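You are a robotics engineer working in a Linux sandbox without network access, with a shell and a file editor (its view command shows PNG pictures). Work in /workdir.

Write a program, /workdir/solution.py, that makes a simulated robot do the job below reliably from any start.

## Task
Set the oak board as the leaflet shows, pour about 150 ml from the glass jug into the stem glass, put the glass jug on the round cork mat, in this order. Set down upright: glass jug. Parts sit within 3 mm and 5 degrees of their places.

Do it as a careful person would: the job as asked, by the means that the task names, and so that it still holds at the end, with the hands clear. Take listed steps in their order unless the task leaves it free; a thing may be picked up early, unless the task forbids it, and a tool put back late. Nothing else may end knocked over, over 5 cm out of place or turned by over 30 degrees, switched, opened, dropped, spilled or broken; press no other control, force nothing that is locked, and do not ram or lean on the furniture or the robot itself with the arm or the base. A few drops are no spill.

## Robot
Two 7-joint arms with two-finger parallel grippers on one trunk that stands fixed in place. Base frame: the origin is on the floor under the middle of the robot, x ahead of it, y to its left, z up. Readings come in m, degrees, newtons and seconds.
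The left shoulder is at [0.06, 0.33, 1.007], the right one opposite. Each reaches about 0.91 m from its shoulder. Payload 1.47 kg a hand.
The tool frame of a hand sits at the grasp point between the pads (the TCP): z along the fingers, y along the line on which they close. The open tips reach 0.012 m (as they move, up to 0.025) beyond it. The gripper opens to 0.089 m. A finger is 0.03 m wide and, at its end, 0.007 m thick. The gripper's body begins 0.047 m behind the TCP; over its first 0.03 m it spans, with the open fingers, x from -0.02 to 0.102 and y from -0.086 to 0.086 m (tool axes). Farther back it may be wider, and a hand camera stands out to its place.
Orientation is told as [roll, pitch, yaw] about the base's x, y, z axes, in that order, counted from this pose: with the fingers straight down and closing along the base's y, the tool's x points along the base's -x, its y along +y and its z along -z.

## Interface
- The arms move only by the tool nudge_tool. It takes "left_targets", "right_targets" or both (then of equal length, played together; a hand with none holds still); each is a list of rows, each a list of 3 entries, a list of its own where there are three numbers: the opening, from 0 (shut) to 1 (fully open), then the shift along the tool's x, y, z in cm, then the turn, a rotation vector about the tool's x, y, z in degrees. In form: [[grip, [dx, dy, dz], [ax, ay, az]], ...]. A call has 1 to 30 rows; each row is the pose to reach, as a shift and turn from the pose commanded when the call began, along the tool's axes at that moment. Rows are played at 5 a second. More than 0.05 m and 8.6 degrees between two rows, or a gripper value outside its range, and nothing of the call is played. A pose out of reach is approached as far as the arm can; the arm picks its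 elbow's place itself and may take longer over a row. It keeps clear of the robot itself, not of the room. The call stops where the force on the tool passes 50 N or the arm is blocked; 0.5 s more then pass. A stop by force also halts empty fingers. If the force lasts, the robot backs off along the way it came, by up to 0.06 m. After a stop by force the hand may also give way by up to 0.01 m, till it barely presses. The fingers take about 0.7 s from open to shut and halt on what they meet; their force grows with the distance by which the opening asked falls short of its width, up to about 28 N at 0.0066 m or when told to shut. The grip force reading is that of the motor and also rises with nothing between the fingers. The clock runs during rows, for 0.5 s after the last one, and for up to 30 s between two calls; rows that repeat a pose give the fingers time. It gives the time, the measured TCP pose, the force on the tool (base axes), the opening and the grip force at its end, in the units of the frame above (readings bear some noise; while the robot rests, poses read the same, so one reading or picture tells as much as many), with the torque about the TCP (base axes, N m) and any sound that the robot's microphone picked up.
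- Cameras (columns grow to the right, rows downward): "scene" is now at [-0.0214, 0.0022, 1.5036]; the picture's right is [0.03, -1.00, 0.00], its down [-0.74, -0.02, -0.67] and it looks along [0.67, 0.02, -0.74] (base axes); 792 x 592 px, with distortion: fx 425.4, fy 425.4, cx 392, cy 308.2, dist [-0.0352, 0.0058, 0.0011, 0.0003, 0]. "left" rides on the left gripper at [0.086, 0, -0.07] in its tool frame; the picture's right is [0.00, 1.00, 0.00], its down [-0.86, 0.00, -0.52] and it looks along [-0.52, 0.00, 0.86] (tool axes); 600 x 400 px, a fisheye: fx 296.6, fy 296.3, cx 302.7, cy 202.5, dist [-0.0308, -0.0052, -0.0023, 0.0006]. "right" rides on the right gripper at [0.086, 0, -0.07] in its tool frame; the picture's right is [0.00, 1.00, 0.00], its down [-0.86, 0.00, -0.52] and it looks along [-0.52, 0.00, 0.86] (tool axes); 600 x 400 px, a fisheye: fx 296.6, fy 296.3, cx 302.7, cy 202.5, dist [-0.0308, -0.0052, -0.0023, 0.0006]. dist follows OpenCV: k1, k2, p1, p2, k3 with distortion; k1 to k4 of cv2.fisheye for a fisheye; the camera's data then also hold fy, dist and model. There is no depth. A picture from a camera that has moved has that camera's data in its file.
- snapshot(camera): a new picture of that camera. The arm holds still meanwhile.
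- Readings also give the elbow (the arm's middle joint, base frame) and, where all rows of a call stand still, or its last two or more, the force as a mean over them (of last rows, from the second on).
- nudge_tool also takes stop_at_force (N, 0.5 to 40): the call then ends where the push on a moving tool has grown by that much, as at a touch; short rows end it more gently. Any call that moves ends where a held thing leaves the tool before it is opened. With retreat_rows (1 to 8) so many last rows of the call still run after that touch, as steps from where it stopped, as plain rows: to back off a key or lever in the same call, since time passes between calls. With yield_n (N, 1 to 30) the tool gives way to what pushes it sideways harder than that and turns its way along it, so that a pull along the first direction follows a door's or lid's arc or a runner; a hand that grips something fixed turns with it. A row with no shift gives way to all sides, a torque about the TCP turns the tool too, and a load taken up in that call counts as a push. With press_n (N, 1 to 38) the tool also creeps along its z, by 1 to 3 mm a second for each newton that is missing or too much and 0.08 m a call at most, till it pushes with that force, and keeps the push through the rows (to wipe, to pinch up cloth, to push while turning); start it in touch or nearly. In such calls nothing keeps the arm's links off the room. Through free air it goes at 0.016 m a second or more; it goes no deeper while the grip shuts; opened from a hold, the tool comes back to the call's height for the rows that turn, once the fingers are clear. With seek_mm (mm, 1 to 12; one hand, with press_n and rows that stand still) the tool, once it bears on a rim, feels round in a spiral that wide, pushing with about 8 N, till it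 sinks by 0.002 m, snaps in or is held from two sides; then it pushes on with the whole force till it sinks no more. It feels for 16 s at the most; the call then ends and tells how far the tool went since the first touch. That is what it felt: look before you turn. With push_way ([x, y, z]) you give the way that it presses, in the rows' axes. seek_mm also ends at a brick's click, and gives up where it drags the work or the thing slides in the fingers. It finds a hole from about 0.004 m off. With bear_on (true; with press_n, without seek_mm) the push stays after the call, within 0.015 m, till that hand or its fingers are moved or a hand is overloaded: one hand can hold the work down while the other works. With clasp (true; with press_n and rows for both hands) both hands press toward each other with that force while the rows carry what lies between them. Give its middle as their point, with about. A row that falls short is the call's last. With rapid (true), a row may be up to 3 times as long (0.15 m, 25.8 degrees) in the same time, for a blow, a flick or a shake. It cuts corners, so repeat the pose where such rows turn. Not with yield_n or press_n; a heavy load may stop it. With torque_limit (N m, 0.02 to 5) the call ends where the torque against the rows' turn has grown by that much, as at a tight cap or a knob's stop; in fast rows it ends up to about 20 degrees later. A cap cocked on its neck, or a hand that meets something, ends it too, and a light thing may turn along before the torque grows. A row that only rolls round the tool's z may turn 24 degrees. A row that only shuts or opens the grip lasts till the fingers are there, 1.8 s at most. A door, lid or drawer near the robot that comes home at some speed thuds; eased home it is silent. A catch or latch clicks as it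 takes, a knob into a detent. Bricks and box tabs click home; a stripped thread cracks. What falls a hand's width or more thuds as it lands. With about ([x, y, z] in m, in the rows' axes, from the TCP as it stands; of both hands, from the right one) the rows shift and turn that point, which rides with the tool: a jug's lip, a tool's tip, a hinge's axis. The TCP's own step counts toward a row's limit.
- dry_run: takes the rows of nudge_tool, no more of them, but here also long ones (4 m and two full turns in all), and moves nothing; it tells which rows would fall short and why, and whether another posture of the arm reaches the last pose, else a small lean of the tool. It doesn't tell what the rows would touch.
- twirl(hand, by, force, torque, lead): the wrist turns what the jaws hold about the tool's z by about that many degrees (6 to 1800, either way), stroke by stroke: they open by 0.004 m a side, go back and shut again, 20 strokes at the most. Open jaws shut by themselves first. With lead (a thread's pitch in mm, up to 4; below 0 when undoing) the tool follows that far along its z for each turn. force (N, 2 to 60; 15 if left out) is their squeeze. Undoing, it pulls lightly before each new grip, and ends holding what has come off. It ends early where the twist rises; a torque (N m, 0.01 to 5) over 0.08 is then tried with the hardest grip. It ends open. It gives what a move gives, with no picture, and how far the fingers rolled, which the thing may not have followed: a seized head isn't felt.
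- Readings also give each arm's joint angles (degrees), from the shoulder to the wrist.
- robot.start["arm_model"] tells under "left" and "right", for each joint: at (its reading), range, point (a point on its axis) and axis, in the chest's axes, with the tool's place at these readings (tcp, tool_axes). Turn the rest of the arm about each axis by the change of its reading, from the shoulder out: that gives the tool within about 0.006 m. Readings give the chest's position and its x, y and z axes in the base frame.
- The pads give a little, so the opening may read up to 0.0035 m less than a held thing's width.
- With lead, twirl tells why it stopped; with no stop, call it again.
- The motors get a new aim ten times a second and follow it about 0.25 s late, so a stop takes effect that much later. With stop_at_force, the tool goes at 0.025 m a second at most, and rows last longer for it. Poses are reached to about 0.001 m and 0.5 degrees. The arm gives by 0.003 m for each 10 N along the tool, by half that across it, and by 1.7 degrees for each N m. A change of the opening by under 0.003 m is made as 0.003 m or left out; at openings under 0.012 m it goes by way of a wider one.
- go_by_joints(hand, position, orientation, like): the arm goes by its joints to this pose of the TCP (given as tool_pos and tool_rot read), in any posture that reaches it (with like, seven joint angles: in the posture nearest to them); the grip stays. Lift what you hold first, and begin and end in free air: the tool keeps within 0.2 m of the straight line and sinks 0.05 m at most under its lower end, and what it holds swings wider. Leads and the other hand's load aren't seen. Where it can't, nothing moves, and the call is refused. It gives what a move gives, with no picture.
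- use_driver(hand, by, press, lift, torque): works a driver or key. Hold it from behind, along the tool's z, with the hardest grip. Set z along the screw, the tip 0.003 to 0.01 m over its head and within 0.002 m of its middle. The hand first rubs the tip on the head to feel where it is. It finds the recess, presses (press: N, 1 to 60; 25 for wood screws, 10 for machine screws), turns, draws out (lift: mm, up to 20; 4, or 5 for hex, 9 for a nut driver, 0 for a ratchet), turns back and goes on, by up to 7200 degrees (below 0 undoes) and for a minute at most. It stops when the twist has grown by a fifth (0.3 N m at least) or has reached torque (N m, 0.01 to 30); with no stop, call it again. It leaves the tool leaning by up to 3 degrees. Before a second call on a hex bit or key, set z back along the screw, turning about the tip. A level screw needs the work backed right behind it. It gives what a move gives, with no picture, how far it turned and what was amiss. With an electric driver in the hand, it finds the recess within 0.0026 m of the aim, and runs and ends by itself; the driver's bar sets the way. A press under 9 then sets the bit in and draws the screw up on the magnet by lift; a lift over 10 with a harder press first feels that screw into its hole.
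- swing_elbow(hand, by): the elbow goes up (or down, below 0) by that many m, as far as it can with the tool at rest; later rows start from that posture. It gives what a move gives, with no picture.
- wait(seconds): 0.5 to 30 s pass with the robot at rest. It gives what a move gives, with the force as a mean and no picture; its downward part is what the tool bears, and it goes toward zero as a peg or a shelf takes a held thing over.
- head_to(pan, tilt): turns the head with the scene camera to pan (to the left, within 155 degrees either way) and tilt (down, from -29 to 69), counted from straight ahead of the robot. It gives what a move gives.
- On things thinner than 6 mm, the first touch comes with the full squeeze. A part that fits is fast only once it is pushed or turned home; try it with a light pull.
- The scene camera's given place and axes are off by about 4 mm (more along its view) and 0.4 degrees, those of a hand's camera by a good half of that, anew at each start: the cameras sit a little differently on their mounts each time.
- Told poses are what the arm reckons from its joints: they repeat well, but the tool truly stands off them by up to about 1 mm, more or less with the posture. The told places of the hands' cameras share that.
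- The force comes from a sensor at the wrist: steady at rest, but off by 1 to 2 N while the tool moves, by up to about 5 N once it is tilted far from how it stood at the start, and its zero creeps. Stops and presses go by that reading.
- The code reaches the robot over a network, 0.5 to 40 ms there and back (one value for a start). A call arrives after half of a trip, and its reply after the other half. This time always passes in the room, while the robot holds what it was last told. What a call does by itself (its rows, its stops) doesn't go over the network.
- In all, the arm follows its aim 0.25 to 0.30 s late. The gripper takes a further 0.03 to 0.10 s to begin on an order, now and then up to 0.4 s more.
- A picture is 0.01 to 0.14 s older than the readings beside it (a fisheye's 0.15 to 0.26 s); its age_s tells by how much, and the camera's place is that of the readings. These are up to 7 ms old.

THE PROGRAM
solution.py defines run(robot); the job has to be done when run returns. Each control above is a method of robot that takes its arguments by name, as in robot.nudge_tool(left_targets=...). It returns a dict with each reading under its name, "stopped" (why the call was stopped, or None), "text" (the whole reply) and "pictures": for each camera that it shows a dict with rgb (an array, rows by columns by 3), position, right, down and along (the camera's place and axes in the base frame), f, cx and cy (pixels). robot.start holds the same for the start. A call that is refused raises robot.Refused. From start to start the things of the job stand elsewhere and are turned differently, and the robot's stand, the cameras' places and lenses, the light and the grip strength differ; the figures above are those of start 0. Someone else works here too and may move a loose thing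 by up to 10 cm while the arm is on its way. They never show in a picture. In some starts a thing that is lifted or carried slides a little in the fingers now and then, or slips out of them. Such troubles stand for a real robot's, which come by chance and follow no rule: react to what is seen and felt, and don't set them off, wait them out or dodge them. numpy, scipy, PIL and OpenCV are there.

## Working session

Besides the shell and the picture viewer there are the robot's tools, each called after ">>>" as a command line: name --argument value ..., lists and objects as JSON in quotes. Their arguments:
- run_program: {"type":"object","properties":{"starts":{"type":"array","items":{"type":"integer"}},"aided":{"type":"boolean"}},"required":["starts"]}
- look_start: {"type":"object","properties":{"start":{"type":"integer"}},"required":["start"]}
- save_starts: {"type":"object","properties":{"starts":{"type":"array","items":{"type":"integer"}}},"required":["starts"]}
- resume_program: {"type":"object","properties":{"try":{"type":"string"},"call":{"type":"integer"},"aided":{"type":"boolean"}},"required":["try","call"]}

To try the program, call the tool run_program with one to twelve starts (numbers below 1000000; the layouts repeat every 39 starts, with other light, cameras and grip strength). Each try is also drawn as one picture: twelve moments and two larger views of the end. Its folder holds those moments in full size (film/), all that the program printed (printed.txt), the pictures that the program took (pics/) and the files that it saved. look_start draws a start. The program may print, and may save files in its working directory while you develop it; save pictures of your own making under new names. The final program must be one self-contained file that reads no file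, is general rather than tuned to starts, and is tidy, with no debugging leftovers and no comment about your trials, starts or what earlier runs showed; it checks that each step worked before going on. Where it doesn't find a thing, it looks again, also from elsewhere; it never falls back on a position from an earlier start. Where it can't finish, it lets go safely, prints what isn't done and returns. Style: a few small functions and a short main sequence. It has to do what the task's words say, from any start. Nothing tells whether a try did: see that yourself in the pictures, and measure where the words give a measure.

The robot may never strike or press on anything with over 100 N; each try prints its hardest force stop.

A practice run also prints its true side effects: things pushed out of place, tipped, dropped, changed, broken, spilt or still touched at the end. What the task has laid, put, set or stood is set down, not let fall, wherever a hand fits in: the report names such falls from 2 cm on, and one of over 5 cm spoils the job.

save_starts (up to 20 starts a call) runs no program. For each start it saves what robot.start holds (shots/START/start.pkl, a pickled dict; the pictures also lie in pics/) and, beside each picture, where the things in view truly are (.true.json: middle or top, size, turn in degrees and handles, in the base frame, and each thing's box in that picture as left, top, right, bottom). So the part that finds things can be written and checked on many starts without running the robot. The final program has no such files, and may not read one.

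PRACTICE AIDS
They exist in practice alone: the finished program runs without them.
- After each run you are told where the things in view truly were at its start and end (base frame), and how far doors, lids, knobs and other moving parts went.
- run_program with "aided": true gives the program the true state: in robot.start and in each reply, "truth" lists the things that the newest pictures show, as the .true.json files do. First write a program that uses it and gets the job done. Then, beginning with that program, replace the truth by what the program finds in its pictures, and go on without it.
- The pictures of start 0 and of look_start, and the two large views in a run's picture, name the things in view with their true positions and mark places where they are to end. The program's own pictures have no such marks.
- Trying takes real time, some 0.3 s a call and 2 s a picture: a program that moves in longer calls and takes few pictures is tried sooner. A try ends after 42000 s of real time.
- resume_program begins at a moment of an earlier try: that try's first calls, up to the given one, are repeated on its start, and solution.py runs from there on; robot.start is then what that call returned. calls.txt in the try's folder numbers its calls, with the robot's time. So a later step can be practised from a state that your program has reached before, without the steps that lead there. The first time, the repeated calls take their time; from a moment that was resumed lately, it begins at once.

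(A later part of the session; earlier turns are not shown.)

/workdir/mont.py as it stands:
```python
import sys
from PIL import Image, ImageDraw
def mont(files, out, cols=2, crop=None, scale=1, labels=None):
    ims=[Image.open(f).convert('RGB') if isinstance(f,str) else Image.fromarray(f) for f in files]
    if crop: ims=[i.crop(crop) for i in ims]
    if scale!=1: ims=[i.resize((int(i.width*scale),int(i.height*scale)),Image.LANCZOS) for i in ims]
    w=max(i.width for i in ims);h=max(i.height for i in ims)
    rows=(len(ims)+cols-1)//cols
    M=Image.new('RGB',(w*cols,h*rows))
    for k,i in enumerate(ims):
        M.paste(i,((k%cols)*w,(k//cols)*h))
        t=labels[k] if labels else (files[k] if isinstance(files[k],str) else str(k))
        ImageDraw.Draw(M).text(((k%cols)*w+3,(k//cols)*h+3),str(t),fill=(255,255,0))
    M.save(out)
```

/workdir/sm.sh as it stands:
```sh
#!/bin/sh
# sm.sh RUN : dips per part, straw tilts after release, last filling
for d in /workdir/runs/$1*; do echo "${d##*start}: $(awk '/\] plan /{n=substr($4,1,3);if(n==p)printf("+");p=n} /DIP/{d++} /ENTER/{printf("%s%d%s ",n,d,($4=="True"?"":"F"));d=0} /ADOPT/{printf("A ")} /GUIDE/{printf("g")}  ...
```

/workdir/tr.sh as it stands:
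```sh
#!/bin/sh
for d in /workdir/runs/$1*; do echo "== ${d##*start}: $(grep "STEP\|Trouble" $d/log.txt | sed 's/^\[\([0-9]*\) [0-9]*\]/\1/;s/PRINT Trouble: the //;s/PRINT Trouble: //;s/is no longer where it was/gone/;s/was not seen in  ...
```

>>> run_program --starts '[238,240,243,245,247,249,251,253,257,261,263,270]' --aided true

```text
start 238: the program ran to its end; ended at 1798 s after 1328 calls; force stops 0; side effects: none; picture: runs/045_start238/film.png
truly, at the start (base frame, m): oak board middle [0.668, -0.013, 0.752], turned -96.0 degrees; stem glass middle [0.544, 0.37, 0.833], turned 133.0 degrees; jar of sesame seeds middle [0.684, -0.461, 0.79], turned -167.0 degrees; jar of hemp seeds middle [0.567, -0.471, 0.79], turned -96.0 degrees; jar of chia seeds middle [0.478, -0.437, 0.79], turned -114.0 degrees; covered dish of goji berries middle [0.612, -0.321, 0.77], turned -42.0 degrees; garnish strawberry middle [0.551, -0.241, 0.761], turned -120.0 degrees; wooden seed scoop middle [0.499, -0.331, 0.762], turned 92.0 degrees; red paper straw middle [0.703, 0.436, 0.759], turned -137.0 degrees; green paper straw middle [0.674, 0.409, 0.759], turned -137.0 degrees; glass jug middle [0.636, 0.272, 0.808], turned -137.0 degrees; round cork mat top [0.492, -0.09, 0.748], turned -87.0 degrees
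truly, at the end (base frame, m): oak board middle [0.668, -0.013, 0.752], turned -96.0 degrees; stem glass middle [0.679, 0.087, 0.835], turned -127.0 degrees; jar of sesame seeds middle [0.708, -0.017, 0.792], turned 39.0 degrees; jar of hemp seeds middle [0.701, -0.079, 0.792], turned -102.0 degrees; jar of chia seeds middle [0.696, -0.141, 0.792], turned -163.0 degrees; covered dish of goji berries middle [0.622, -0.12, 0.772], turned 107.0 degrees; garnish strawberry middle [0.625, -0.059, 0.763], turned -106.0 degrees; wooden seed scoop middle [0.631, -0.006, 0.796], turned -96.0 degrees; red paper straw middle [0.728, 0.025, 0.845], turned -22.0 degrees; green paper straw middle [0.616, 0.036, 0.845], turned -6.0 degrees; glass jug middle [0.486, -0.072, 0.808], turned 20.0 degrees; round cork mat top [0.492, -0.09, 0.748], turned -87.0 degrees; dark grey board middle [0.59, -0.354, 0.749], turned -87.0 degrees; dark grey board middle [0.629, 0.367, 0.749], turned 133.0 degrees
Done.

start 240: the program ran to its end; ended at 1752 s after 1266 calls; force stops 0; side effects: none; picture: runs/045_start240/film.png
truly, at the start (base frame, m): oak board middle [0.676, -0.007, 0.752], turned -91.0 degrees; stem glass middle [0.511, 0.392, 0.833], turned 127.0 degrees; jar of sesame seeds middle [0.655, -0.377, 0.79], turned 158.0 degrees; jar of hemp seeds middle [0.581, -0.399, 0.79], turned 148.0 degrees; jar of chia seeds middle [0.659, -0.291, 0.79], turned 26.0 degrees; covered dish of goji berries middle [0.533, -0.278, 0.77], turned -160.0 degrees; garnish strawberry middle [0.437, -0.201, 0.761], turned -112.0 degrees; wooden seed scoop middle [0.471, -0.284, 0.762], turned 89.0 degrees; red paper straw middle [0.675, 0.442, 0.759], turned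 -143.0 degrees; green paper straw middle [0.643, 0.418, 0.759], turned -143.0 degrees; glass jug middle [0.592, 0.285, 0.808], turned -143.0 degrees; round cork mat top [0.488, -0.02, 0.748], turned -60.0 degrees
truly, at the end (base frame, m): oak board middle [0.676, -0.007, 0.752], turned -91.0 degrees; stem glass middle [0.677, 0.093, 0.835], turned 121.0 degrees; jar of sesame seeds middle [0.716, -0.008, 0.792], turned -15.0 degrees; jar of hemp seeds middle [0.715, -0.07, 0.792], turned 44.0 degrees; jar of chia seeds middle [0.713, -0.132, 0.792], turned 23.0 degrees; covered dish of goji berries middle [0.639, -0.118, 0.772], turned 19.0 degrees; garnish strawberry middle [0.637, -0.055, 0.763], turned -83.0 degrees; wooden seed scoop middle [0.638, -0.002, 0.796], turned -92.0 degrees; red paper straw middle [0.732, 0.035, 0.845], turned -24.0 degrees; green paper straw middle [0.62, 0.038, 0.845], turned 18.0 degrees; glass jug middle [0.472, -0.006, 0.808], turned 53.0 degrees; round cork mat top [0.488, -0.02, 0.748], turned -60.0 degrees; dark grey board middle [0.595, 0.381, 0.749], turned 127.0 degrees; dark grey board middle [0.561, -0.311, 0.749], turned -89.0 degrees
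Done.

start 243: the program ran to its end; ended at 1872 s after 1328 calls; force stops 0; side effects: none; picture: runs/045_start243/film.png
truly, at the start (base frame, m): oak board middle [0.623, -0.04, 0.752], turned -93.0 degrees; stem glass middle [0.641, 0.322, 0.833], turned -107.0 degrees; jar of sesame seeds middle [0.542, -0.326, 0.79], turned 80.0 degrees; jar of hemp seeds middle [0.606, -0.331, 0.79], turned -124.0 degrees; jar of chia seeds middle [0.424, -0.438, 0.79], turned 88.0 degrees; covered dish of goji berries middle [0.41, -0.221, 0.768], turned -143.0 degrees; garnish strawberry middle [0.6, -0.253, 0.761], turned 119.0 degrees; wooden seed scoop middle [0.42, -0.324, 0.762], turned 89.0 degrees; red paper straw middle [0.505, 0.426, 0.759], turned -17.0 degrees; green paper straw middle [0.543, 0.414, 0.759], turned -17.0 degrees; glass jug middle [0.68, 0.45, 0.808], turned -17.0 degrees; round cork mat top [0.441, -0.023, 0.748], turned -98.0 degrees
truly, at the end (base frame, m): oak board middle [0.623, -0.04, 0.752], turned -93.0 degrees; stem glass middle [0.629, 0.06, 0.835], turned 107.0 degrees; jar of sesame seeds middle [0.663, -0.041, 0.792], turned 122.0 degrees; jar of hemp seeds middle [0.659, -0.104, 0.792], turned 110.0 degrees; jar of chia seeds middle [0.656, -0.166, 0.792], turned 22.0 degrees; covered dish of goji berries middle [0.583, -0.149, 0.772], turned 93.0 degrees; garnish strawberry middle [0.583, -0.087, 0.763], turned 78.0 degrees; wooden seed scoop middle [0.585, -0.034, 0.796], turned -95.0 degrees; red paper straw middle [0.681, 0.0, 0.845], turned -27.0 degrees; green paper straw middle [0.569, 0.007, 0.845], turned 7.0 degrees; glass jug middle [0.434, -0.004, 0.808], turned 17.0 degrees; round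 cork mat top [0.441, -0.023, 0.748], turned -98.0 degrees; dark grey board middle [0.511, -0.352, 0.749], turned -89.0 degrees; dark grey board middle [0.601, 0.397, 0.749], turned -107.0 degrees
Done.

start 245: the program ran to its end; ended at 1678 s after 1148 calls; force stops 0; side effects: serve glass broken; picture: runs/045_start245/film.png
truly, at the start (base frame, m): oak board middle [0.735, 0.12, 0.752], turned -89.0 degrees; stem glass middle [0.595, 0.48, 0.833], turned 154.0 degrees; jar of sesame seeds middle [0.815, -0.274, 0.76], turned -87.0 degrees; jar of hemp seeds middle [0.609, -0.396, 0.76], turned -174.0 degrees; jar of chia seeds middle [0.699, -0.2, 0.79], turned -86.0 degrees; covered dish of goji berries middle [0.597, -0.202, 0.77], turned 89.0 degrees; garnish strawberry middle [0.704, -0.118, 0.761], turned -142.0 degrees; wooden seed scoop middle [0.528, -0.182, 0.762], turned 92.0 degrees; red paper straw middle [0.72, 0.598, 0.759], turned -116.0 degrees; green paper straw middle [0.703, 0.562, 0.759], turned -116.0 degrees; glass jug middle [0.716, 0.421, 0.808], turned -116.0 degrees; round cork mat top [0.529, 0.133, 0.748], turned -68.0 degrees
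truly, at the end (base frame, m): oak board middle [0.734, 0.12, 0.752], turned -88.0 degrees; stem glass middle [-7.432, 4.761, -59.953], turned 115.0 degrees; jar of sesame seeds middle [0.775, 0.12, 0.792], turned -174.0 degrees; jar of hemp seeds middle [0.776, 0.059, 0.792], turned -74.0 degrees; jar of chia seeds middle [0.778, -0.004, 0.792], turned -91.0 degrees; covered dish of goji berries middle [0.703, 0.007, 0.772], turned -5.0 degrees; garnish strawberry middle [0.699, 0.07, 0.763], turned 150.0 degrees; wooden seed scoop middle [0.696, 0.123, 0.796], turned -90.0 degrees; red paper straw middle [0.696, 0.609, 0.759], turned -116.0 degrees; green paper straw middle [0.703, 0.562, 0.759], turned -116.0 degrees; glass jug middle [0.716, 0.421, 0.808], turned -116.0 degrees; round cork mat top [0.529, 0.132, 0.748], turned -68.0 degrees; dark grey board middle [0.676, 0.508, 0.749], turned 154.0 degrees
FAILED put glass
Not done: set the glass, set the red straw, set the green straw, pour 150 ml, put the jug on the cork mat, see that the straws still stand

start 247: the program ran to its end; ended at 1427 s after 1032 calls; force stops 0; side effects: none; picture: runs/045_start247/film.png
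truly, at the start (base frame, m): oak board middle [0.605, 0.036, 0.752], turned -91.0 degrees; stem glass middle [0.702, 0.391, 0.833], turned -64.0 degrees; jar of sesame seeds middle [0.659, -0.396, 0.79], turned -63.0 degrees; jar of hemp seeds middle [0.518, -0.249, 0.79], turned -136.0 degrees; jar of chia seeds middle [0.499, -0.335, 0.79], turned 75.0 degrees; covered dish of goji berries middle [0.469, -0.425, 0.77], turned -127.0 degrees; garnish strawberry middle [0.581, -0.366, 0.761], turned 37.0 degrees; wooden seed scoop middle [0.442, -0.306, 0.762], turned 98.0 degrees; red paper straw middle [0.531, 0.374, 0.759], turned 26.0 degrees; green paper straw middle [0.567, 0.391, 0.759], turned 26.0 degrees; glass jug middle [0.642, 0.511, 0.808], turned 26.0 degrees; round cork mat top [0.434, 0.053, 0.748], turned -83.0 degrees
truly, at the end (base frame, m): oak board middle [0.605, 0.036, 0.752], turned -91.0 degrees; stem glass middle [0.608, 0.135, 0.835], turned 172.0 degrees; jar of sesame seeds middle [0.645, 0.035, 0.792], turned 142.0 degrees; jar of hemp seeds middle [0.644, -0.027, 0.792], turned 89.0 degrees; jar of chia seeds middle [0.642, -0.09, 0.792], turned -3.0 degrees; covered dish of goji berries middle [0.568, -0.076, 0.772], turned 43.0 degrees; garnish strawberry middle [0.566, -0.013, 0.763], turned 87.0 degrees; wooden seed scoop middle [0.567, 0.041, 0.796], turned -89.0 degrees; red paper straw middle [0.662, 0.078, 0.845], turned -73.0 degrees; green paper straw middle [0.55, 0.081, 0.845], turned 20.0 degrees; glass jug middle [0.417, 0.063, 0.808], turned 59.0 degrees; round cork mat top [0.434, 0.053, 0.748], turned -83.0 degrees; dark grey board middle [0.621, 0.418, 0.749], turned -64.0 degrees; dark grey board middle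 [0.535, -0.319, 0.749], turned -81.0 degrees
Done.

start 249: the program ran to its end; ended at 2024 s after 1417 calls; force stops 0; side effects: none; picture: runs/045_start249/film.png
truly, at the start (base frame, m): oak board middle [0.569, 0.011, 0.752], turned -87.0 degrees; stem glass middle [0.469, 0.448, 0.833], turned 53.0 degrees; jar of sesame seeds middle [0.525, -0.335, 0.79], turned 147.0 degrees; jar of hemp seeds middle [0.535, -0.263, 0.79], turned -73.0 degrees; jar of chia seeds middle [0.393, -0.388, 0.79], turned 32.0 degrees; covered dish of goji berries middle [0.447, -0.275, 0.77], turned -115.0 degrees; garnish strawberry middle [0.409, -0.179, 0.761], turned 92.0 degrees; wooden seed scoop middle [0.375, -0.268, 0.762], turned 90.0 degrees; red paper straw middle [0.561, 0.303, 0.759], turned 143.0 degrees; green paper straw middle [0.529, 0.327, 0.759], turned 143.0 degrees; glass jug middle [0.387, 0.341, 0.808], turned 143.0 degrees; round cork mat top [0.388, 0.014, 0.748], turned -75.0 degrees
truly, at the end (base frame, m): oak board middle [0.569, 0.011, 0.752], turned -87.0 degrees; stem glass middle [0.566, 0.11, 0.835], turned 37.0 degrees; jar of sesame seeds middle [0.609, 0.014, 0.792], turned -36.0 degrees; jar of hemp seeds middle [0.613, -0.05, 0.792], turned 125.0 degrees; jar of chia seeds middle [0.616, -0.111, 0.792], turned 0.0 degrees; covered dish of goji berries middle [0.541, -0.102, 0.772], turned 28.0 degrees; garnish strawberry middle [0.535, -0.04, 0.763], turned -24.0 degrees; wooden seed scoop middle [0.531, 0.014, 0.796], turned -89.0 degrees; red paper straw middle [0.561, 0.303, 0.759], turned 143.0 degrees; green paper straw middle [0.529, 0.327, 0.759], turned 143.0 degrees; glass jug middle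 [0.371, 0.025, 0.808], turned 58.0 degrees; round cork mat top [0.388, 0.014, 0.748], turned -75.0 degrees; dark grey board middle [0.48, 0.364, 0.749], turned 53.0 degrees; dark grey board middle [0.466, -0.294, 0.749], turned -88.0 degrees
FAILED face scoop
FAILED put red straw
FAILED put green straw
FAILED put jug
FAILED <lambda> 
Done.

start 251: the program ran to its end; ended at 2881 s after 2148 calls; force stops 0; side effects: none; picture: runs/045_start251/film.png
truly, at the start (base frame, m): oak board middle [0.645, -0.005, 0.752], turned -86.0 degrees; stem glass middle [0.682, 0.298, 0.833], turned -118.0 degrees; jar of sesame seeds middle [0.697, -0.526, 0.76], turned 10.0 degrees; jar of hemp seeds middle [0.491, -0.276, 0.79], turned 4.0 degrees; jar of chia seeds middle [0.459, -0.46, 0.79], turned 113.0 degrees; covered dish of goji berries middle [0.512, -0.345, 0.77], turned -120.0 degrees; garnish strawberry middle [0.409, -0.262, 0.761], turned -50.0 degrees; wooden seed scoop middle [0.416, -0.342, 0.762], turned 95.0 degrees; red paper straw middle [0.568, 0.426, 0.759], turned -28.0 degrees; green paper straw middle [0.604, 0.407, 0.759], turned -28.0 degrees; glass jug middle [0.745, 0.416, 0.808], turned -28.0 degrees; round cork mat top [0.447, -0.019, 0.748], turned -102.0 degrees
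truly, at the end (base frame, m): oak board middle [0.645, -0.005, 0.752], turned -86.0 degrees; stem glass middle [0.638, 0.095, 0.835], turned 124.0 degrees; jar of sesame seeds middle [0.685, -0.002, 0.792], turned -149.0 degrees; jar of hemp seeds middle [0.689, -0.065, 0.792], turned -42.0 degrees; jar of chia seeds middle [0.694, -0.127, 0.792], turned 36.0 degrees; covered dish of goji berries middle [0.619, -0.119, 0.772], turned 97.0 degrees; garnish strawberry middle [0.611, -0.057, 0.763], turned -10.0 degrees; wooden seed scoop middle [0.607, -0.003, 0.796], turned -86.0 degrees; red paper straw middle [0.698, 0.043, 0.845], turned -17.0 degrees; green paper straw middle [0.587, 0.034, 0.845], turned 23.0 degrees; glass jug middle [0.431, -0.009, 0.808], turned 60.0 degrees; round cork mat top [0.447, -0.019, 0.748], turned -102.0 degrees; dark grey board middle [0.509, -0.36, 0.749], turned -84.0 degrees; dark grey board middle [0.657, 0.379, 0.749], turned -118.0 degrees
Done.

start 253: the program ran to its end; ended at 2245 s after 1590 calls; force stops 0; side effects: none; picture: runs/045_start253/film.png
truly, at the start (base frame, m): oak board middle [0.611, 0.028, 0.752], turned -87.0 degrees; stem glass middle [0.416, 0.296, 0.833], turned 178.0 degrees; jar of sesame seeds middle [0.668, -0.531, 0.76], turned 17.0 degrees; jar of hemp seeds middle [0.607, -0.283, 0.79], turned 77.0 degrees; jar of chia seeds middle [0.6, -0.35, 0.79], turned -90.0 degrees; covered dish of goji berries middle [0.528, -0.355, 0.77], turned 159.0 degrees; garnish strawberry middle [0.56, -0.509, 0.751], turned 157.0 degrees; wooden seed scoop middle [0.43, -0.322, 0.762], turned 89.0 degrees; red paper straw middle [0.481, 0.456, 0.759], turned -92.0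 degrees; green paper straw middle [0.48, 0.416, 0.759], turned -92.0 degrees; glass jug middle [0.551, 0.293, 0.808], turned -92.0 degrees; round cork mat top [0.426, -0.016, 0.748], turned -77.0 degrees
truly, at the end (base frame, m): oak board middle [0.611, 0.028, 0.752], turned -87.0 degrees; stem glass middle [0.606, 0.128, 0.835], turned -28.0 degrees; jar of sesame seeds middle [0.65, 0.031, 0.792], turned 122.0 degrees; jar of hemp seeds middle [0.655, -0.033, 0.792], turned -89.0 degrees; jar of chia seeds middle [0.658, -0.093, 0.792], turned 159.0 degrees; covered dish of goji berries middle [0.583, -0.085, 0.772], turned -43.0 degrees; garnish strawberry middle [0.575, -0.022, 0.763], turned 121.0 degrees; wooden seed scoop middle [0.573, 0.03, 0.796], turned -86.0 degrees; red paper straw middle [0.665, 0.074, 0.845], turned -116.0 degrees; green paper straw middle [0.552, 0.068, 0.845], turned -28.0 degrees; glass jug middle [0.421, 0.005, 0.808], turned 17.0 degrees; round cork mat top [0.426, -0.016, 0.748], turned -78.0 degrees; dark grey board middle [0.478, 0.355, 0.749], turned 178.0 degrees; dark grey board middle [0.52, -0.35, 0.749], turned -90.0 degrees
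Done.

start 257: the program ran to its end; ended at 1667 s after 1196 calls; force stops 0; side effects: none; picture: runs/045_start257/film.png
truly, at the start (base frame, m): oak board middle [0.684, -0.012, 0.752], turned -88.0 degrees; stem glass middle [0.491, 0.344, 0.833], turned 144.0 degrees; jar of sesame seeds middle [0.68, -0.451, 0.79], turned 86.0 degrees; jar of hemp seeds middle [0.669, -0.275, 0.79], turned 150.0 degrees; jar of chia seeds middle [0.529, -0.534, 0.76], turned -177.0 degrees; covered dish of goji berries middle [0.565, -0.265, 0.77], turned 91.0 degrees; garnish strawberry middle [0.428, -0.238, 0.757], turned -85.0 degrees; wooden seed scoop middle [0.48, -0.322, 0.762], turned 89.0 degrees; red paper straw middle [0.634, 0.438, 0.759], turned -126.0 degrees; green paper straw middle [0.611, 0.406, 0.759], turned -126.0 degrees; glass jug middle [0.6, 0.264, 0.808], turned -126.0 degrees; round cork mat top [0.484, -0.026, 0.748], turned -115.0 degrees
truly, at the end (base frame, m): oak board middle [0.683, -0.012, 0.752], turned -88.0 degrees; stem glass middle [0.679, 0.088, 0.835], turned 117.0 degrees; jar of sesame seeds middle [0.723, -0.01, 0.792], turned 130.0 degrees; jar of hemp seeds middle [0.725, -0.073, 0.792], turned 83.0 degrees; jar of chia seeds middle [0.728, -0.134, 0.792], turned 47.0 degrees; covered dish of goji berries middle [0.652, -0.125, 0.772], turned 24.0 degrees; garnish strawberry middle [0.648, -0.063, 0.763], turned 133.0 degrees; wooden seed scoop middle [0.645, -0.009, 0.796], turned -89.0 degrees; red paper straw middle [0.737, 0.034, 0.845], turned -20.0 degrees; green paper straw middle [0.626, 0.03, 0.845], turned -50.0 degrees; glass jug middle [0.474, -0.009, 0.808], turned 30.0 degrees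; round cork mat top [0.484, -0.026, 0.748], turned -115.0 degrees; dark grey board middle [0.575, 0.357, 0.749], turned 144.0 degrees; dark grey board middle [0.57, -0.35, 0.749], turned -90.0 degrees
Done.

start 261: the program ran to its end; ended at 2688 s after 2083 calls; force stops 0; side effects: none; picture: runs/045_start261/film.png
truly, at the start (base frame, m): oak board middle [0.727, 0.121, 0.752], turned -86.0 degrees; stem glass middle [0.66, 0.37, 0.833], turned -89.0 degrees; jar of sesame seeds middle [0.57, -0.364, 0.79], turned -168.0 degrees; jar of hemp seeds middle [0.717, -0.292, 0.79], turned -67.0 degrees; jar of chia seeds middle [0.503, -0.31, 0.79], turned 44.0 degrees; covered dish of goji berries middle [0.623, -0.228, 0.77], turned -137.0 degrees; garnish strawberry middle [0.695, -0.178, 0.761], turned -35.0 degrees; wooden seed scoop middle [0.53, -0.222, 0.762], turned 89.0 degrees; red paper straw middle [0.498, 0.427, 0.759], turned 1.0 degrees; green paper straw middle [0.538, 0.428, 0.759], turned 1.0 degrees; glass jug middle [0.658, 0.504, 0.808], turned 1.0 degrees; round cork mat top [0.542, 0.115, 0.748], turned -94.0 degrees
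truly, at the end (base frame, m): oak board middle [0.727, 0.121, 0.752], turned -86.0 degrees; stem glass middle [0.718, 0.221, 0.835], turned -134.0 degrees; jar of sesame seeds middle [0.767, 0.124, 0.792], turned 108.0 degrees; jar of hemp seeds middle [0.772, 0.063, 0.792], turned -1.0 degrees; jar of chia seeds middle [0.776, 0.0, 0.792], turned -25.0 degrees; covered dish of goji berries middle [0.701, 0.007, 0.772], turned 138.0 degrees; garnish strawberry middle [0.694, 0.068, 0.763], turned 15.0 degrees; wooden seed scoop middle [0.689, 0.122, 0.796], turned -85.0 degrees; red paper straw middle [0.673, 0.358, 0.752], turned 126.0 degrees; green paper straw middle [0.667, 0.161, 0.845], turned 12.0 degrees; glass jug middle [0.539, 0.133, 0.808], turned 18.0 degrees; round cork mat top [0.542, 0.115, 0.748], turned -94.0 degrees; dark grey board middle [0.599, 0.429, 0.749], turned -89.0 degrees
FAILED put red straw
FAILED <lambda> 
Done.

start 263: the program ran to its end; ended at 1366 s after 978 calls; force stops 0; side effects: none; picture: runs/045_start263/film.png
truly, at the start (base frame, m): oak board middle [0.698, 0.018, 0.752], turned -92.0 degrees; stem glass middle [0.675, 0.438, 0.833], turned 66.0 degrees; jar of sesame seeds middle [0.602, -0.402, 0.79], turned -154.0 degrees; jar of hemp seeds middle [0.613, -0.308, 0.79], turned 174.0 degrees; jar of chia seeds middle [0.71, -0.345, 0.79], turned -88.0 degrees; covered dish of goji berries middle [0.522, -0.44, 0.77], turned -88.0 degrees; garnish strawberry middle [0.637, -0.236, 0.761], turned -8.0 degrees; wooden seed scoop middle [0.539, -0.321, 0.762], turned 90.0 degrees; red paper straw middle [0.797, 0.317, 0.759], turned 156.0 degrees; green paper straw middle [0.76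, 0.334, 0.759], turned 156.0 degrees; glass jug middle [0.619, 0.316, 0.808], turned 156.0 degrees; round cork mat top [0.527, -0.006, 0.748], turned -90.0 degrees
truly, at the end (base frame, m): oak board middle [0.698, 0.018, 0.752], turned -92.0 degrees; stem glass middle [0.703, 0.117, 0.835], turned 135.0 degrees; jar of sesame seeds middle [0.739, 0.017, 0.792], turned 3.0 degrees; jar of hemp seeds middle [0.735, -0.046, 0.792], turned 109.0 degrees; jar of chia seeds middle [0.733, -0.107, 0.792], turned -16.0 degrees; covered dish of goji berries middle [0.66, -0.093, 0.772], turned 79.0 degrees; garnish strawberry middle [0.659, -0.03, 0.763], turned 165.0 degrees; wooden seed scoop middle [0.66, 0.024, 0.796], turned -94.0 degrees; red paper straw middle [0.755, 0.06, 0.845], turned 19.0 degrees; green paper straw middle [0.643, 0.064, 0.845], turned -54.0 degrees; glass jug middle [0.507, -0.002, 0.808], turned 75.0 degrees; round cork mat top [0.527, -0.006, 0.748], turned -90.0 degrees; dark grey board middle [0.63, -0.347, 0.749], turned -88.0 degrees
Done.

start 270: the program ran to its end; ended at 1401 s after 1024 calls; force stops 0; side effects: none; picture: runs/045_start270/film.png
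truly, at the start (base frame, m): oak board middle [0.498, -0.013, 0.752], turned -90.0 degrees; stem glass middle [0.469, 0.39, 0.833], turned 128.0 degrees; jar of sesame seeds middle [0.556, -0.45, 0.79], turned -161.0 degrees; jar of hemp seeds middle [0.505, -0.314, 0.79], turned -177.0 degrees; jar of chia seeds middle [0.392, -0.325, 0.79], turned -130.0 degrees; covered dish of goji berries middle [0.347, -0.22, 0.768], turned 17.0 degrees; garnish strawberry middle [0.436, -0.46, 0.761], turned -124.0 degrees; wooden seed scoop middle [0.337, -0.322, 0.762], turned 92.0 degrees; red paper straw middle [0.632, 0.442, 0.759], turned -142.0 degrees; green paper straw middle [0.601, 0.418, 0.759], turned -142.0 degrees; glass jug middle [0.552, 0.284, 0.808], turned -142.0 degrees; round cork mat top [0.308, -0.061, 0.748], turned -90.0 degrees
truly, at the end (base frame, m): oak board middle [0.498, -0.013, 0.752], turned -90.0 degrees; stem glass middle [0.497, 0.086, 0.835], turned 97.0 degrees; jar of sesame seeds middle [0.537, -0.012, 0.792], turned -21.0 degrees; jar of hemp seeds middle [0.539, -0.074, 0.792], turned 75.0 degrees; jar of chia seeds middle [0.538, -0.138, 0.792], turned 67.0 degrees; covered dish of goji berries middle [0.464, -0.125, 0.772], turned -74.0 degrees; garnish strawberry middle [0.461, -0.064, 0.763], turned 129.0 degrees; wooden seed scoop middle [0.459, -0.009, 0.796], turned -90.0 degrees; red paper straw middle [0.554, 0.031, 0.845], turned -112.0 degrees; green paper straw middle [0.442, 0.031, 0.845], turned -9.0 degrees; glass jug middle [0.29, -0.053, 0.808], turned 62.0 degrees; round cork mat top [0.308, -0.061, 0.748], turned -90.0 degrees; dark grey board middle [0.428, -0.346, 0.749], turned -87.0 degrees; dark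 grey board middle [0.553, 0.38, 0.749], turned 128.0 degrees
Done.
```

```bash
cd /workdir; ./tr.sh 045 | cut -c1-600; ./sm.sh 045
```

```text
== 238: 
== 240: ; 50 sesame jar slipped out of the hand; 271 scoop gone; 568 scoop nowhere
== 243: ; 826 fingers did not find the green straw
== 245: ; 1044 glass slipped out of the hand; 1139 glass nowhere; 1139 STEP put glass False
== 247: 
== 249: ; 741 scoop does not show in close views; 801 scoop nowhere; 801 STEP face scoop False; 810 scoop gonex3; 991 scoop nowhere; 991 STEP put red straw False; 1000 scoop gone; 1049 scoop nowhere; 1049 STEP put green straw False; 1109 scoop gonex2; 1359 scoop nowhere; 1359 STEP put jug False; 1368 scoop gone; 1417 scoop nowhere; 1417 STEP <lambda>  False
== 251: ; 696 board notseenx2; 926 fingers did not find the red straw; 971 board notseenx2; 1768 fingers did not find the green straw
== 253: ; 547 glass gonex2; 903 left hand fell 22 mm and 0 degrees short (stopped in row; 1124 jug gone
== 257: ; 795 red straw nowhere
== 261: ; 112 scoop gone; 800 no way to take the red straw; 1734 red straw did not come along; 1734 STEP put red straw False; 2071 no way to take the red strawx2; 2081 STEP <lambda>  False
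== 263: 
== 270: 
238: ses1 hem16F +hem1 chi2 goj1 sco1 ggla1 red1 (10)g(9)g(9)g(9)g(0)gre1 (8)g(0)+ pour 146 
240: +ses1 hem1 chi1 +goj1 A sco1 ggla1 red1 (1)gre1 (7)g(9)g(2)g(3)g(1)+ pour 149 
243: ses1 hem1 chi1 goj1 sco1 gggla1 A red1 (10)g(1)gre1 (1)gg(10)g(10)g(9)g(1)g(10)g(1)+ pour 159 
245: +ses16F +ses1 hem6 chi1 goj1 sco1 ggggla16F +gla16F  pour  
247: ses1 hem1 chi1 goj1 sco1 ggla1 red1 (9)g(9)g(0)gre1 (1)+ pour 175 
249: ses1 hem1 chi7 goj2 sco16F +sco4 ggla1 + pour 152 
251: ses1 hem5 chi2 goj1 sco1 ggla1 red2 (10)g(1)g(10)g(9)g(2)gg(0)gre1 (8)g(8)g(9)g(9)g(10)g(10)g(9)g(9)g(10)g(11)g(2)g(8)g(8)gg(2)g(10)g(0)+ pour 160 
253: ses3 hem5 chi1 goj1 +sco1 g++gla1 red1 (0)gre0F (90)++gre1 (8)g(9)g(10)gg(10)g(10)g(8)g(1)+ pour 148 
257: ses1 hem1 chi1 goj16F +goj1 sco1 ggla1 red1 (10)g(0)gre4 (1)+ pour 147 
261: ses1 +hem1 chi1 goj1 sco11 ggla1 red16F (90)+red16F (90)+red16F A (90)+red16F A (90)+red16F A (90)+(90)gre1 (1)+ pour 149 
263: ses1 hem1 chi1 goj1 sco5 ggla1 red2 (0)gre1 (0)+ pour 142 
270: ses1 hem1 chi1 goj2 sco1 ggla1 red1 (0)gre1 (8)g(0)+ pour 144 
```

```bash
cd /workdir && cat sg.sh; W=150 ./sg.sh 045_start245 "put glass" "squeeze" | head -90
```

```text
#!/bin/sh
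# sg.sh RUN step-regex [grep -v extra] : the log of one step
awk -v p="$2" '{b=b"\n"$0} /STEP/{if($0~"STEP.*"p){print b;exit};b=""}' /workdir/runs/$1/log.txt | grep -v "as much as was asked;.* | \|^\$${3:+\\|$3}" | sed 's/  */ /g;s/\[ /[/g;s/ \]/]/g;s/^\[\([0-9]*\) [0-9]*\]/\1/;s/ [0-9.]*s$//;s/PRINT Trouble/T/;s/score //;s/share //;s/True/+/' | cut -c1-${W:-130}
761 follow glass + 0.44 0.63 err [0.7 0.3 0.9] tilt 0.2/0
761 find glass + 0.44 0.63 err [0.7 0.3 0.9] tilt 0.2/0
761 plan glass cost 3.13 left 0.01 pitch 20 camup 0.9 z 0.042 [-52. 37. 7. 98. 61. 85. -137.]
768 follow glass + 0.16 0.55 err [0.1 1. 1.] tilt 0.0/0
774 closed 10.3 F 28.0
776 REFUSED go_by_joints it found no way there; nothing moved
789 anchor 3 [0.6 -0.3 0.7] [-0. -0. -0.] 0.80
798 DIP False [0.7 -0.3 -3.1] slide 0.0
804 DIP False [0.8 -0. -3.3] slide 0.0
810 DIP False [0.1 -0.1 -3.3] slide 0.0
816 DIP False [0.7 -0.9 -3.] slide 0.0
822 DIP False [0.8 0.9 -3.4] slide 0.0
828 DIP False [0.8 -0.1 -3.4] slide 0.0
834 DIP False [0.5 -0.4 -2.7] slide 0.0
838 DIP False [0.5 0.1 -2.] slide 0.0
844 DIP False [0.5 -0.3 -2.6] slide 0.0
850 DIP False [0.3 0.8 -2.7] slide 0.0
856 DIP False [0.6 0.3 -3.3] slide 0.0
860 DIP False [0.5 -0.6 -2.] slide 0.0
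864 DIP False [-0.3 0.8 -0.4] slide 0.0
870 DIP False [0.7 -0.5 -2.9] slide 0.0
876 DIP False [0.4 0.2 -2.2] slide 0.0
882 DIP False [0.2 0.5 -3.1] slide 0.0
882 ENTER False
884 REFUSED go_by_joints it found no way there; nothing moved
900 steer off [0.1 0.8 41.] [0.06, 1.82, -0.75]
902 steer off [0. 0.7 40.9] [0.0, 1.51, -0.32]
905 steer off [-0.5 -0.2 0.1] [0.2, 1.66, -0.61]
922 follow glass + 0.43 0.65 err [0.5 -0.3 0.8] tilt 0.2/0
922 find glass + 0.43 0.65 err [0.5 -0.2 0.9] tilt 0.2/0
922 plan glass cost 3.12 left 0.01 pitch 20 camup 0.9 z 0.042 [-48. 46. -0. 83. 58. 97. -136.]
929 follow glass + 0.23 0.54 err [0.1 0.4 1.] tilt 0.0/0
935 closed 10.3 F 27.8
950 anchor 3 [0.7 -0.6 0.6] [-0. -0.1 -0.] 0.81
959 DIP False [0.6 0.1 -2.9] slide 0.0
965 DIP False [0.8 0.2 -2.8] slide 0.0
971 DIP False [0.4 0.1 -3.2] slide 0.0
977 DIP False [1.1 -0.3 -2.9] slide 0.0
983 DIP False [0. 0.7 -2.7] slide 0.0
989 DIP False [-0.2 -0.6 -3.3] slide 0.0
995 DIP False [0.7 -0.2 -2.5] slide 0.0
999 DIP False [0.8 0.5 -1.9] slide 0.0
1005 DIP False [0.7 -0.4 -2.7] slide 0.0
1011 DIP False [0.3 0.8 -2.7] slide 0.0
1017 DIP False [0.1 0.1 -3.4] slide 0.0
1021 DIP False [0. -0.1 -1.7] slide 0.0
1025 DIP False [0.7 0.6 -0.1] slide 0.0
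1031 DIP False [0.3 -0.7 -2.6] slide 0.0
1035 DIP False [-0.1 0.3 -2.] slide 0.0
1041 DIP False [0.5 0.5 -3.3] slide 0.0
1041 ENTER False
1043 REFUSED go_by_joints it found no way there; nothing moved
1044 go_by_joints {} stopped (left hand): the held thing left the tool; the commanded pose is now the measured one | 
1044 T: the glass slipped out of the hand
1048 MOVED red paper straw [-24. 11. 0.] since 950 tilt 90
1059 find glass + 0.45 0.30 err [8049.9 -4485.7 60779.2] tilt 1.0/56
1070 follow glass False -0.02 0.17 err [8049.9 -4485.7 60779.2] tilt 1.0/56
1070 find glass False -0.02 0.17 err [8049.9 -4485.7 60779.2] tilt 1.0/56
1082 find glass + 0.39 0.32 err [7721.9 -4785.1 60779.6] tilt 0.8/56
1091 follow glass False 0.05 0.16 at [289.9 -24.1 826.6] tilt 0.8
1091 find glass False 0.05 0.16 at [289.9 -24.1 826.6] tilt 0.8
1103 find glass False 0.09 0.19 at [289.9 -24.1 826.6] tilt 0.8
1115 find glass False -0.01 0.19 at [289.9 -24.1 826.6] tilt 0.8
1127 find glass False 0.18 0.24 err [7721.9 -4785.1 60779.6] tilt 0.8/56
1139 find glass False 0.18 0.24 err [7721.9 -4785.1 60779.6] tilt 0.8/56
1139 T: the glass is nowhere to be seen
1139 STEP put glass False
```

```bash
cd /workdir && cat tt.py; cat show.py
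```

```text
"""tt.py RUN key from to [pic calls]: truth of a thing in each view, in the camera's tool frame too"""
from lib import *
R=Run(sys.argv[1]);k=sys.argv[2]
for n in sorted(R.V):
    if int(sys.argv[3])<=n<=int(sys.argv[4]):
        x=[x for x in R.V[n][4] if k in x['name']]
        if x: print(n,x[0]['centre'],x[0]['tilt'],np.round(1000*carry(LENS@inv(R.V[n][2]),np.array([x[0]['centre']]))[0],1))
if sys.argv[5:]: cv2.imwrite('v/a.png',np.hstack([cv2.resize(np.uint8(R.view(int(n)).rgb),None,fx=.7,fy=.7) for n in sys.argv[5:]])[:,:,::-1])
"""show.py RUN call[:name] ... : overlays of the logged fits"""
import sys,pickle,glob,cv2,numpy as np
from mont import mont
run=glob.glob(f'/workdir/runs/{sys.argv[1]}')[0];L=pickle.load(open(run+'/log.pkl','rb'))
PIC=dict(zip([int(l.split()[0]) for l in open(run+'/calls.txt') if 'snapshot' in l],sorted(glob.glob(run+'/pics/*.png'),key=lambda f:int(f.split('/')[-1].split('_')[0]))[3:]))
ims=[];lab=[];S=2;C=200;full=False
for a in sys.argv[2:]:
    if a=='full': full=True;S=1;continue
    if a[0]=='x': S=float(a[1:]);continue
    n,_,name=a.partition(':');V={}
    for k,nm,P,views in L['fits']:
        if k==int(n) and name in nm:
            for vn,_,tr in views: V.setdefault(vn,[]).append(tr)
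    if not V: V={int(n):[]}
    for vn,trs in V.items():
        f=PIC[vn];im=cv2.resize(cv2.imread(f)[:,:,::-1],None,fx=S,fy=S,interpolation=cv2.INTER_CUBIC)
        for px,nn in trs:
            for p,m in zip((px+.5)*S-.5,nn): cv2.line(im,tuple((p*16).astype(int)),tuple(((p+m*1.5)*16).astype(int)),(0,255,255),1,cv2.LINE_AA,4)
        if not full:
            c=trs[0][0] if trs and len(trs[0][0]) else np.array([[300,200]]);c=((c.min(0)+c.max(0))/2*S).astype(int)
            im=np.pad(im,((C,C),(C,C),(0,0)))[c[1]:c[1]+2*C,c[0]:c[0]+2*C]
        ims.append(np.ascontiguousarray(im));lab.append(f'{a} {vn}')
mont(ims,'/workdir/v/a.png',min(len(ims),3 if full else 4),labels=lab)
```

```bash
cd /workdir && python3 tt.py 045_start245 "stem glass" 770 1050 789 950; grep -n "^\s*\(79[0-9]\|104[0-5]\) " runs/045_start245/calls.txt | cut -c1-220
```

```text
774 [0.595, 0.48, 0.833] 0 [46.5 -2.   2.4]
783 [0.753, 0.226, 0.94] 19 [49.3 -1.6 22.7]
786 [0.752, 0.226, 0.905] 18 [49.5 -1.7 22.3]
789 [0.752, 0.226, 0.87] 18 [49.4 -2.1 22.7]
890 [0.599, 0.478, 0.939] 19 [50.8 -1.5 23.1]
893 [0.6, 0.477, 0.903] 19 [49.6 -2.3 23.2]
896 [0.6, 0.477, 0.868] 19 [50.  -2.4 23.1]
915 [0.586, 0.508, 0.833] 0 [-44.3  -2.9 192.3]
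919 [0.586, 0.508, 0.833] 0 [-52.9  -3.2 201. ]
922 [0.586, 0.508, 0.833] 0 [-20.6  -2.7 134.8]
929 [0.586, 0.508, 0.833] 0 [46.1 -2.1 60.7]
935 [0.586, 0.508, 0.833] 0 [46.1 -1.8  1.8]
944 [0.752, 0.226, 0.94] 18 [49.7 -2.1 21.8]
947 [0.752, 0.226, 0.905] 18 [49.3 -2.1 22.3]
950 [0.752, 0.227, 0.87] 18 [49.7 -2.2 22.8]
1048 [-7.432, 4.761, -59.953] 56 [-51354.7  -9355.6  32737.7]
790:790 1194.9 s nudge_tool
791:791 1195.9 s wait
792:792 1196.8 s nudge_tool
793:793 1197.8 s wait
794:794 1204.4 s nudge_tool
795:795 1206.7 s nudge_tool
796:796 1207.7 s wait
797:797 1209.1 s nudge_tool
798:798 1210.1 s wait
799:799 1211.4 s nudge_tool
1040:1040 1547.9 s nudge_tool
1041:1041 1548.9 s wait
1042:1042 1551.4 s nudge_tool
1043:1043 1554.2 s go_by_joints
1044:1044 1555.5 s go_by_joints
1045:1045 1558.0 s nudge_tool
```

View /workdir/v/a.png

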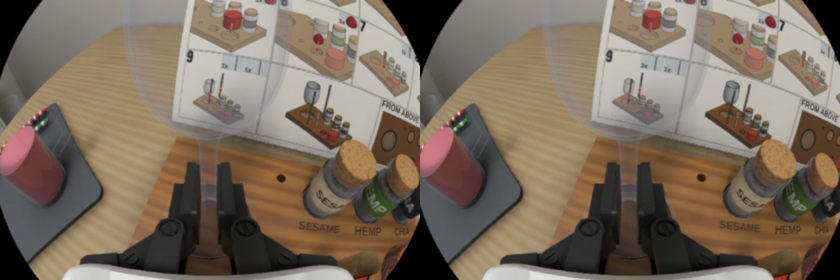

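```bash
cd /workdir && ls runs/045_start245 | head; sed -n '774,783p;882,890p;935,944p' runs/045_start245/calls.txt | tr '\n' ';'; echo; for s in 238 240 243 247 249 251 253 257 261 263 270; do a=$(grep -n "plan glass" runs/045_start$s/log.txt | tail -1 | sed 's/.*:\[\([0-9]*\) .*/\1/'); echo "$s $(grep 'plan glass' runs/045_start$s/log.txt | tail -1 | cut -c20-130)"; python3 tt.py 045_start$s "stem glass" $((a+9)) $((a+32)) | awk '{printf("%s | ",$0)} END{print ""}' | cut -c1-250; done
```

```text
calls.txt
film
film.png
log.pkl
log.txt
pics
printed.txt
solution.py
774 1170.6 s snapshot;775 1172.4 s nudge_tool;776 1175.1 s nudge_tool;777 1178.5 s go_by_joints;778 1181.4 s go_by_joints;779 1183.6 s go_by_joints;780 1184.6 s wait;781 1185.9 s nudge_tool;782 1187.0 s wait;783 1187.0 s snapshot;882 1320.0 s wait;883 1322.5 s nudge_tool;884 1325.9 s go_by_joints;885 1328.8 s go_by_joints;886 1331.8 s go_by_joints;887 1332.8 s wait;888 1334.9 s nudge_tool;889 1335.9 s wait;890 1335.9 s snapshot;935 1401.4 s snapshot;936 1403.1 s nudge_tool;937 1405.8 s nudge_tool;938 1408.2 s go_by_joints;939 1411.1 s go_by_joints;940 1414.2 s go_by_joints;941 1415.2 s wait;942 1416.5 s nudge_tool;943 1417.5 s wait;944 1417.5 s snapshot;
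238 s cost 2.78 left 0.01 pitch 20 camup 0.9 z 0.048 [ -45.   43.   11.   89.   45.   98. -138.] 0.1s
615 [0.544, 0.37, 0.833] 0 [40.4  1.3  1.2] | 623 [0.678, 0.087, 0.944] 0 [40.3  1.6  0.1] | 626 [0.678, 0.086, 0.909] 0 [39.9  1.7  0.5] | 629 [0.678, 0.086, 0.874] 0 [39.7  1.6  0.6] | 
240 s cost 1.71 left 0.01 pitch 20 camup 0.9 z 0.048 [ -44.   48.   10.   78.   38.  108. -141.] 0.1s
632 [0.512, 0.392, 0.833] 0 [42.4 -1.7 -1.6] | 640 [0.678, 0.095, 0.946] 0 [42.3 -1.1 -1.9] | 643 [0.678, 0.094, 0.911] 0 [42.1 -1.5 -1.1] | 646 [0.678, 0.094, 0.875] 0 [41.7 -1.5 -1.5] | 
243 s cost 1.49 left 0.01 pitch 20 camup 0.9 z 0.048 [ 49.  35. -22. 105. -62.  72. 134.] 0.1s
499 [0.641, 0.322, 0.833] 0 [42.2  0.6  4.1] | 508 [0.629, 0.06, 0.944] 0 [41.8  0.6  3.6] | 511 [0.628, 0.059, 0.908] 1 [41.6  1.3  3.3] | 514 [0.628, 0.059, 0.874] 0 [42.1  1.6  3.6] | 
247 s cost 1.80 left 0.01 pitch 20 camup 0.9 z 0.042 [ 52.  41. -40. 105. -62.  52. 130.] 0.1s
474 [0.701, 0.391, 0.833] 0 [45.1 -0.4  2.2] | 484 [0.607, 0.135, 0.945] 0 [44.2 -0.2  3.1] | 487 [0.606, 0.136, 0.91] 0 [43.8 -0.2  2.2] | 490 [0.606, 0.135, 0.875] 0 [44.4  0.4  2.8] | 
249 ss cost 1.86 left 0.01 pitch 15 camup 1.0 z 0.040 [ -50.   55.    9.   70.   34.  118. -144.] 0.1s
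856 [0.468, 0.448, 0.833] 0 [50.3  1.8  2.7] | 863 [0.564, 0.111, 0.945] 0 [50.4  2.1  2.5] | 866 [0.564, 0.111, 0.909] 1 [50.2  1.6  2.3] | 869 [0.564, 0.112, 0.875] 0 [50.7  2.2  2.5] | 
251 s cost 1.55 left 0.01 pitch 15 camup 1.0 z 0.046 [ 51.  31. -24. 116. -85.  61. 143.] 0.1s
501 [0.682, 0.298, 0.833] 0 [43.  -1.3  7.5] | 509 [0.64, 0.095, 0.945] 0 [43.3 -1.7  7.6] | 512 [0.639, 0.094, 0.909] 0 [43.1 -1.8  7.2] | 515 [0.638, 0.094, 0.874] 0 [42.9 -1.5  7.3] | 
253 s cost 2.27 left 0.01 pitch 20 camup 0.9 z 0.042 [ 65.  28. -23. 116. -37.  92. 147.] 0.1s
613 [0.418, 0.296, 0.833] 0 [45.5  3.4 -1.3] | 622 [0.607, 0.127, 0.943] 0 [45.9  1.8 -0.5] | 625 [0.606, 0.127, 0.909] 0 [45.7  1.9  0.1] | 628 [0.607, 0.127, 0.873] 0 [45.8  2.1 -0.4] | 
257 s cost 1.39 left 0.01 pitch 20 camup 0.9 z 0.048 [ -49.   22.    9.  122.   55.   86. -146.] 0.1s
616 [0.492, 0.344, 0.833] 0 [40.  -1.8  3.9] | 624 [0.681, 0.088, 0.944] 0 [39.4 -2.1  3.6] | 627 [0.68, 0.087, 0.91] 0 [39.9 -1.6  4.5] | 630 [0.681, 0.087, 0.874] 1 [39.8 -1.6  4.2] | 
261 s cost 4.07 left 0.01 pitch 20 camup 0.9 z 0.048 [ 45.  33. -25. 109. -67.  65. 135.] 0.2s
558 [0.66, 0.37, 0.833] 0 [42.5  3.   5.2] | 565 [0.719, 0.219, 0.948] 0 [43.1  2.9  5. ] | 568 [0.72, 0.22, 0.913] 0 [43.3  2.4  5.6] | 571 [0.718, 0.22, 0.878] 0 [42.5  2.6  5.2] | 
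263 s cost 3.05 left 0.01 pitch 20 camup 0.9 z 0.048 [ -40.   38.    4.   97.   71.   77. -133.] 0.1s
500 [0.675, 0.438, 0.833] 0 [41.4 -0.7  3.2] | 510 [0.702, 0.117, 0.943] 0 [40.8 -0.9  3. ] | 513 [0.703, 0.117, 0.909] 0 [41.8 -0.6  2.9] | 516 [0.702, 0.117, 0.874] 0 [41.5 -1.   3. ] | 
270 s cost 1.41 left 0.01 pitch 20 camup 0.9 z 0.048 [ -45.   44.   10.   85.   34.  109. -145.] 0.1s
481 [0.469, 0.39, 0.833] 0 [40.8 -0.3  1.7] | 489 [0.496, 0.087, 0.944] 0 [40.4 -0.   1.9] | 492 [0.496, 0.086, 0.908] 0 [40.6 -1.2  2.3] | 495 [0.496, 0.087, 0.874] 0 [40.7 -0.7  2. ] | 
```

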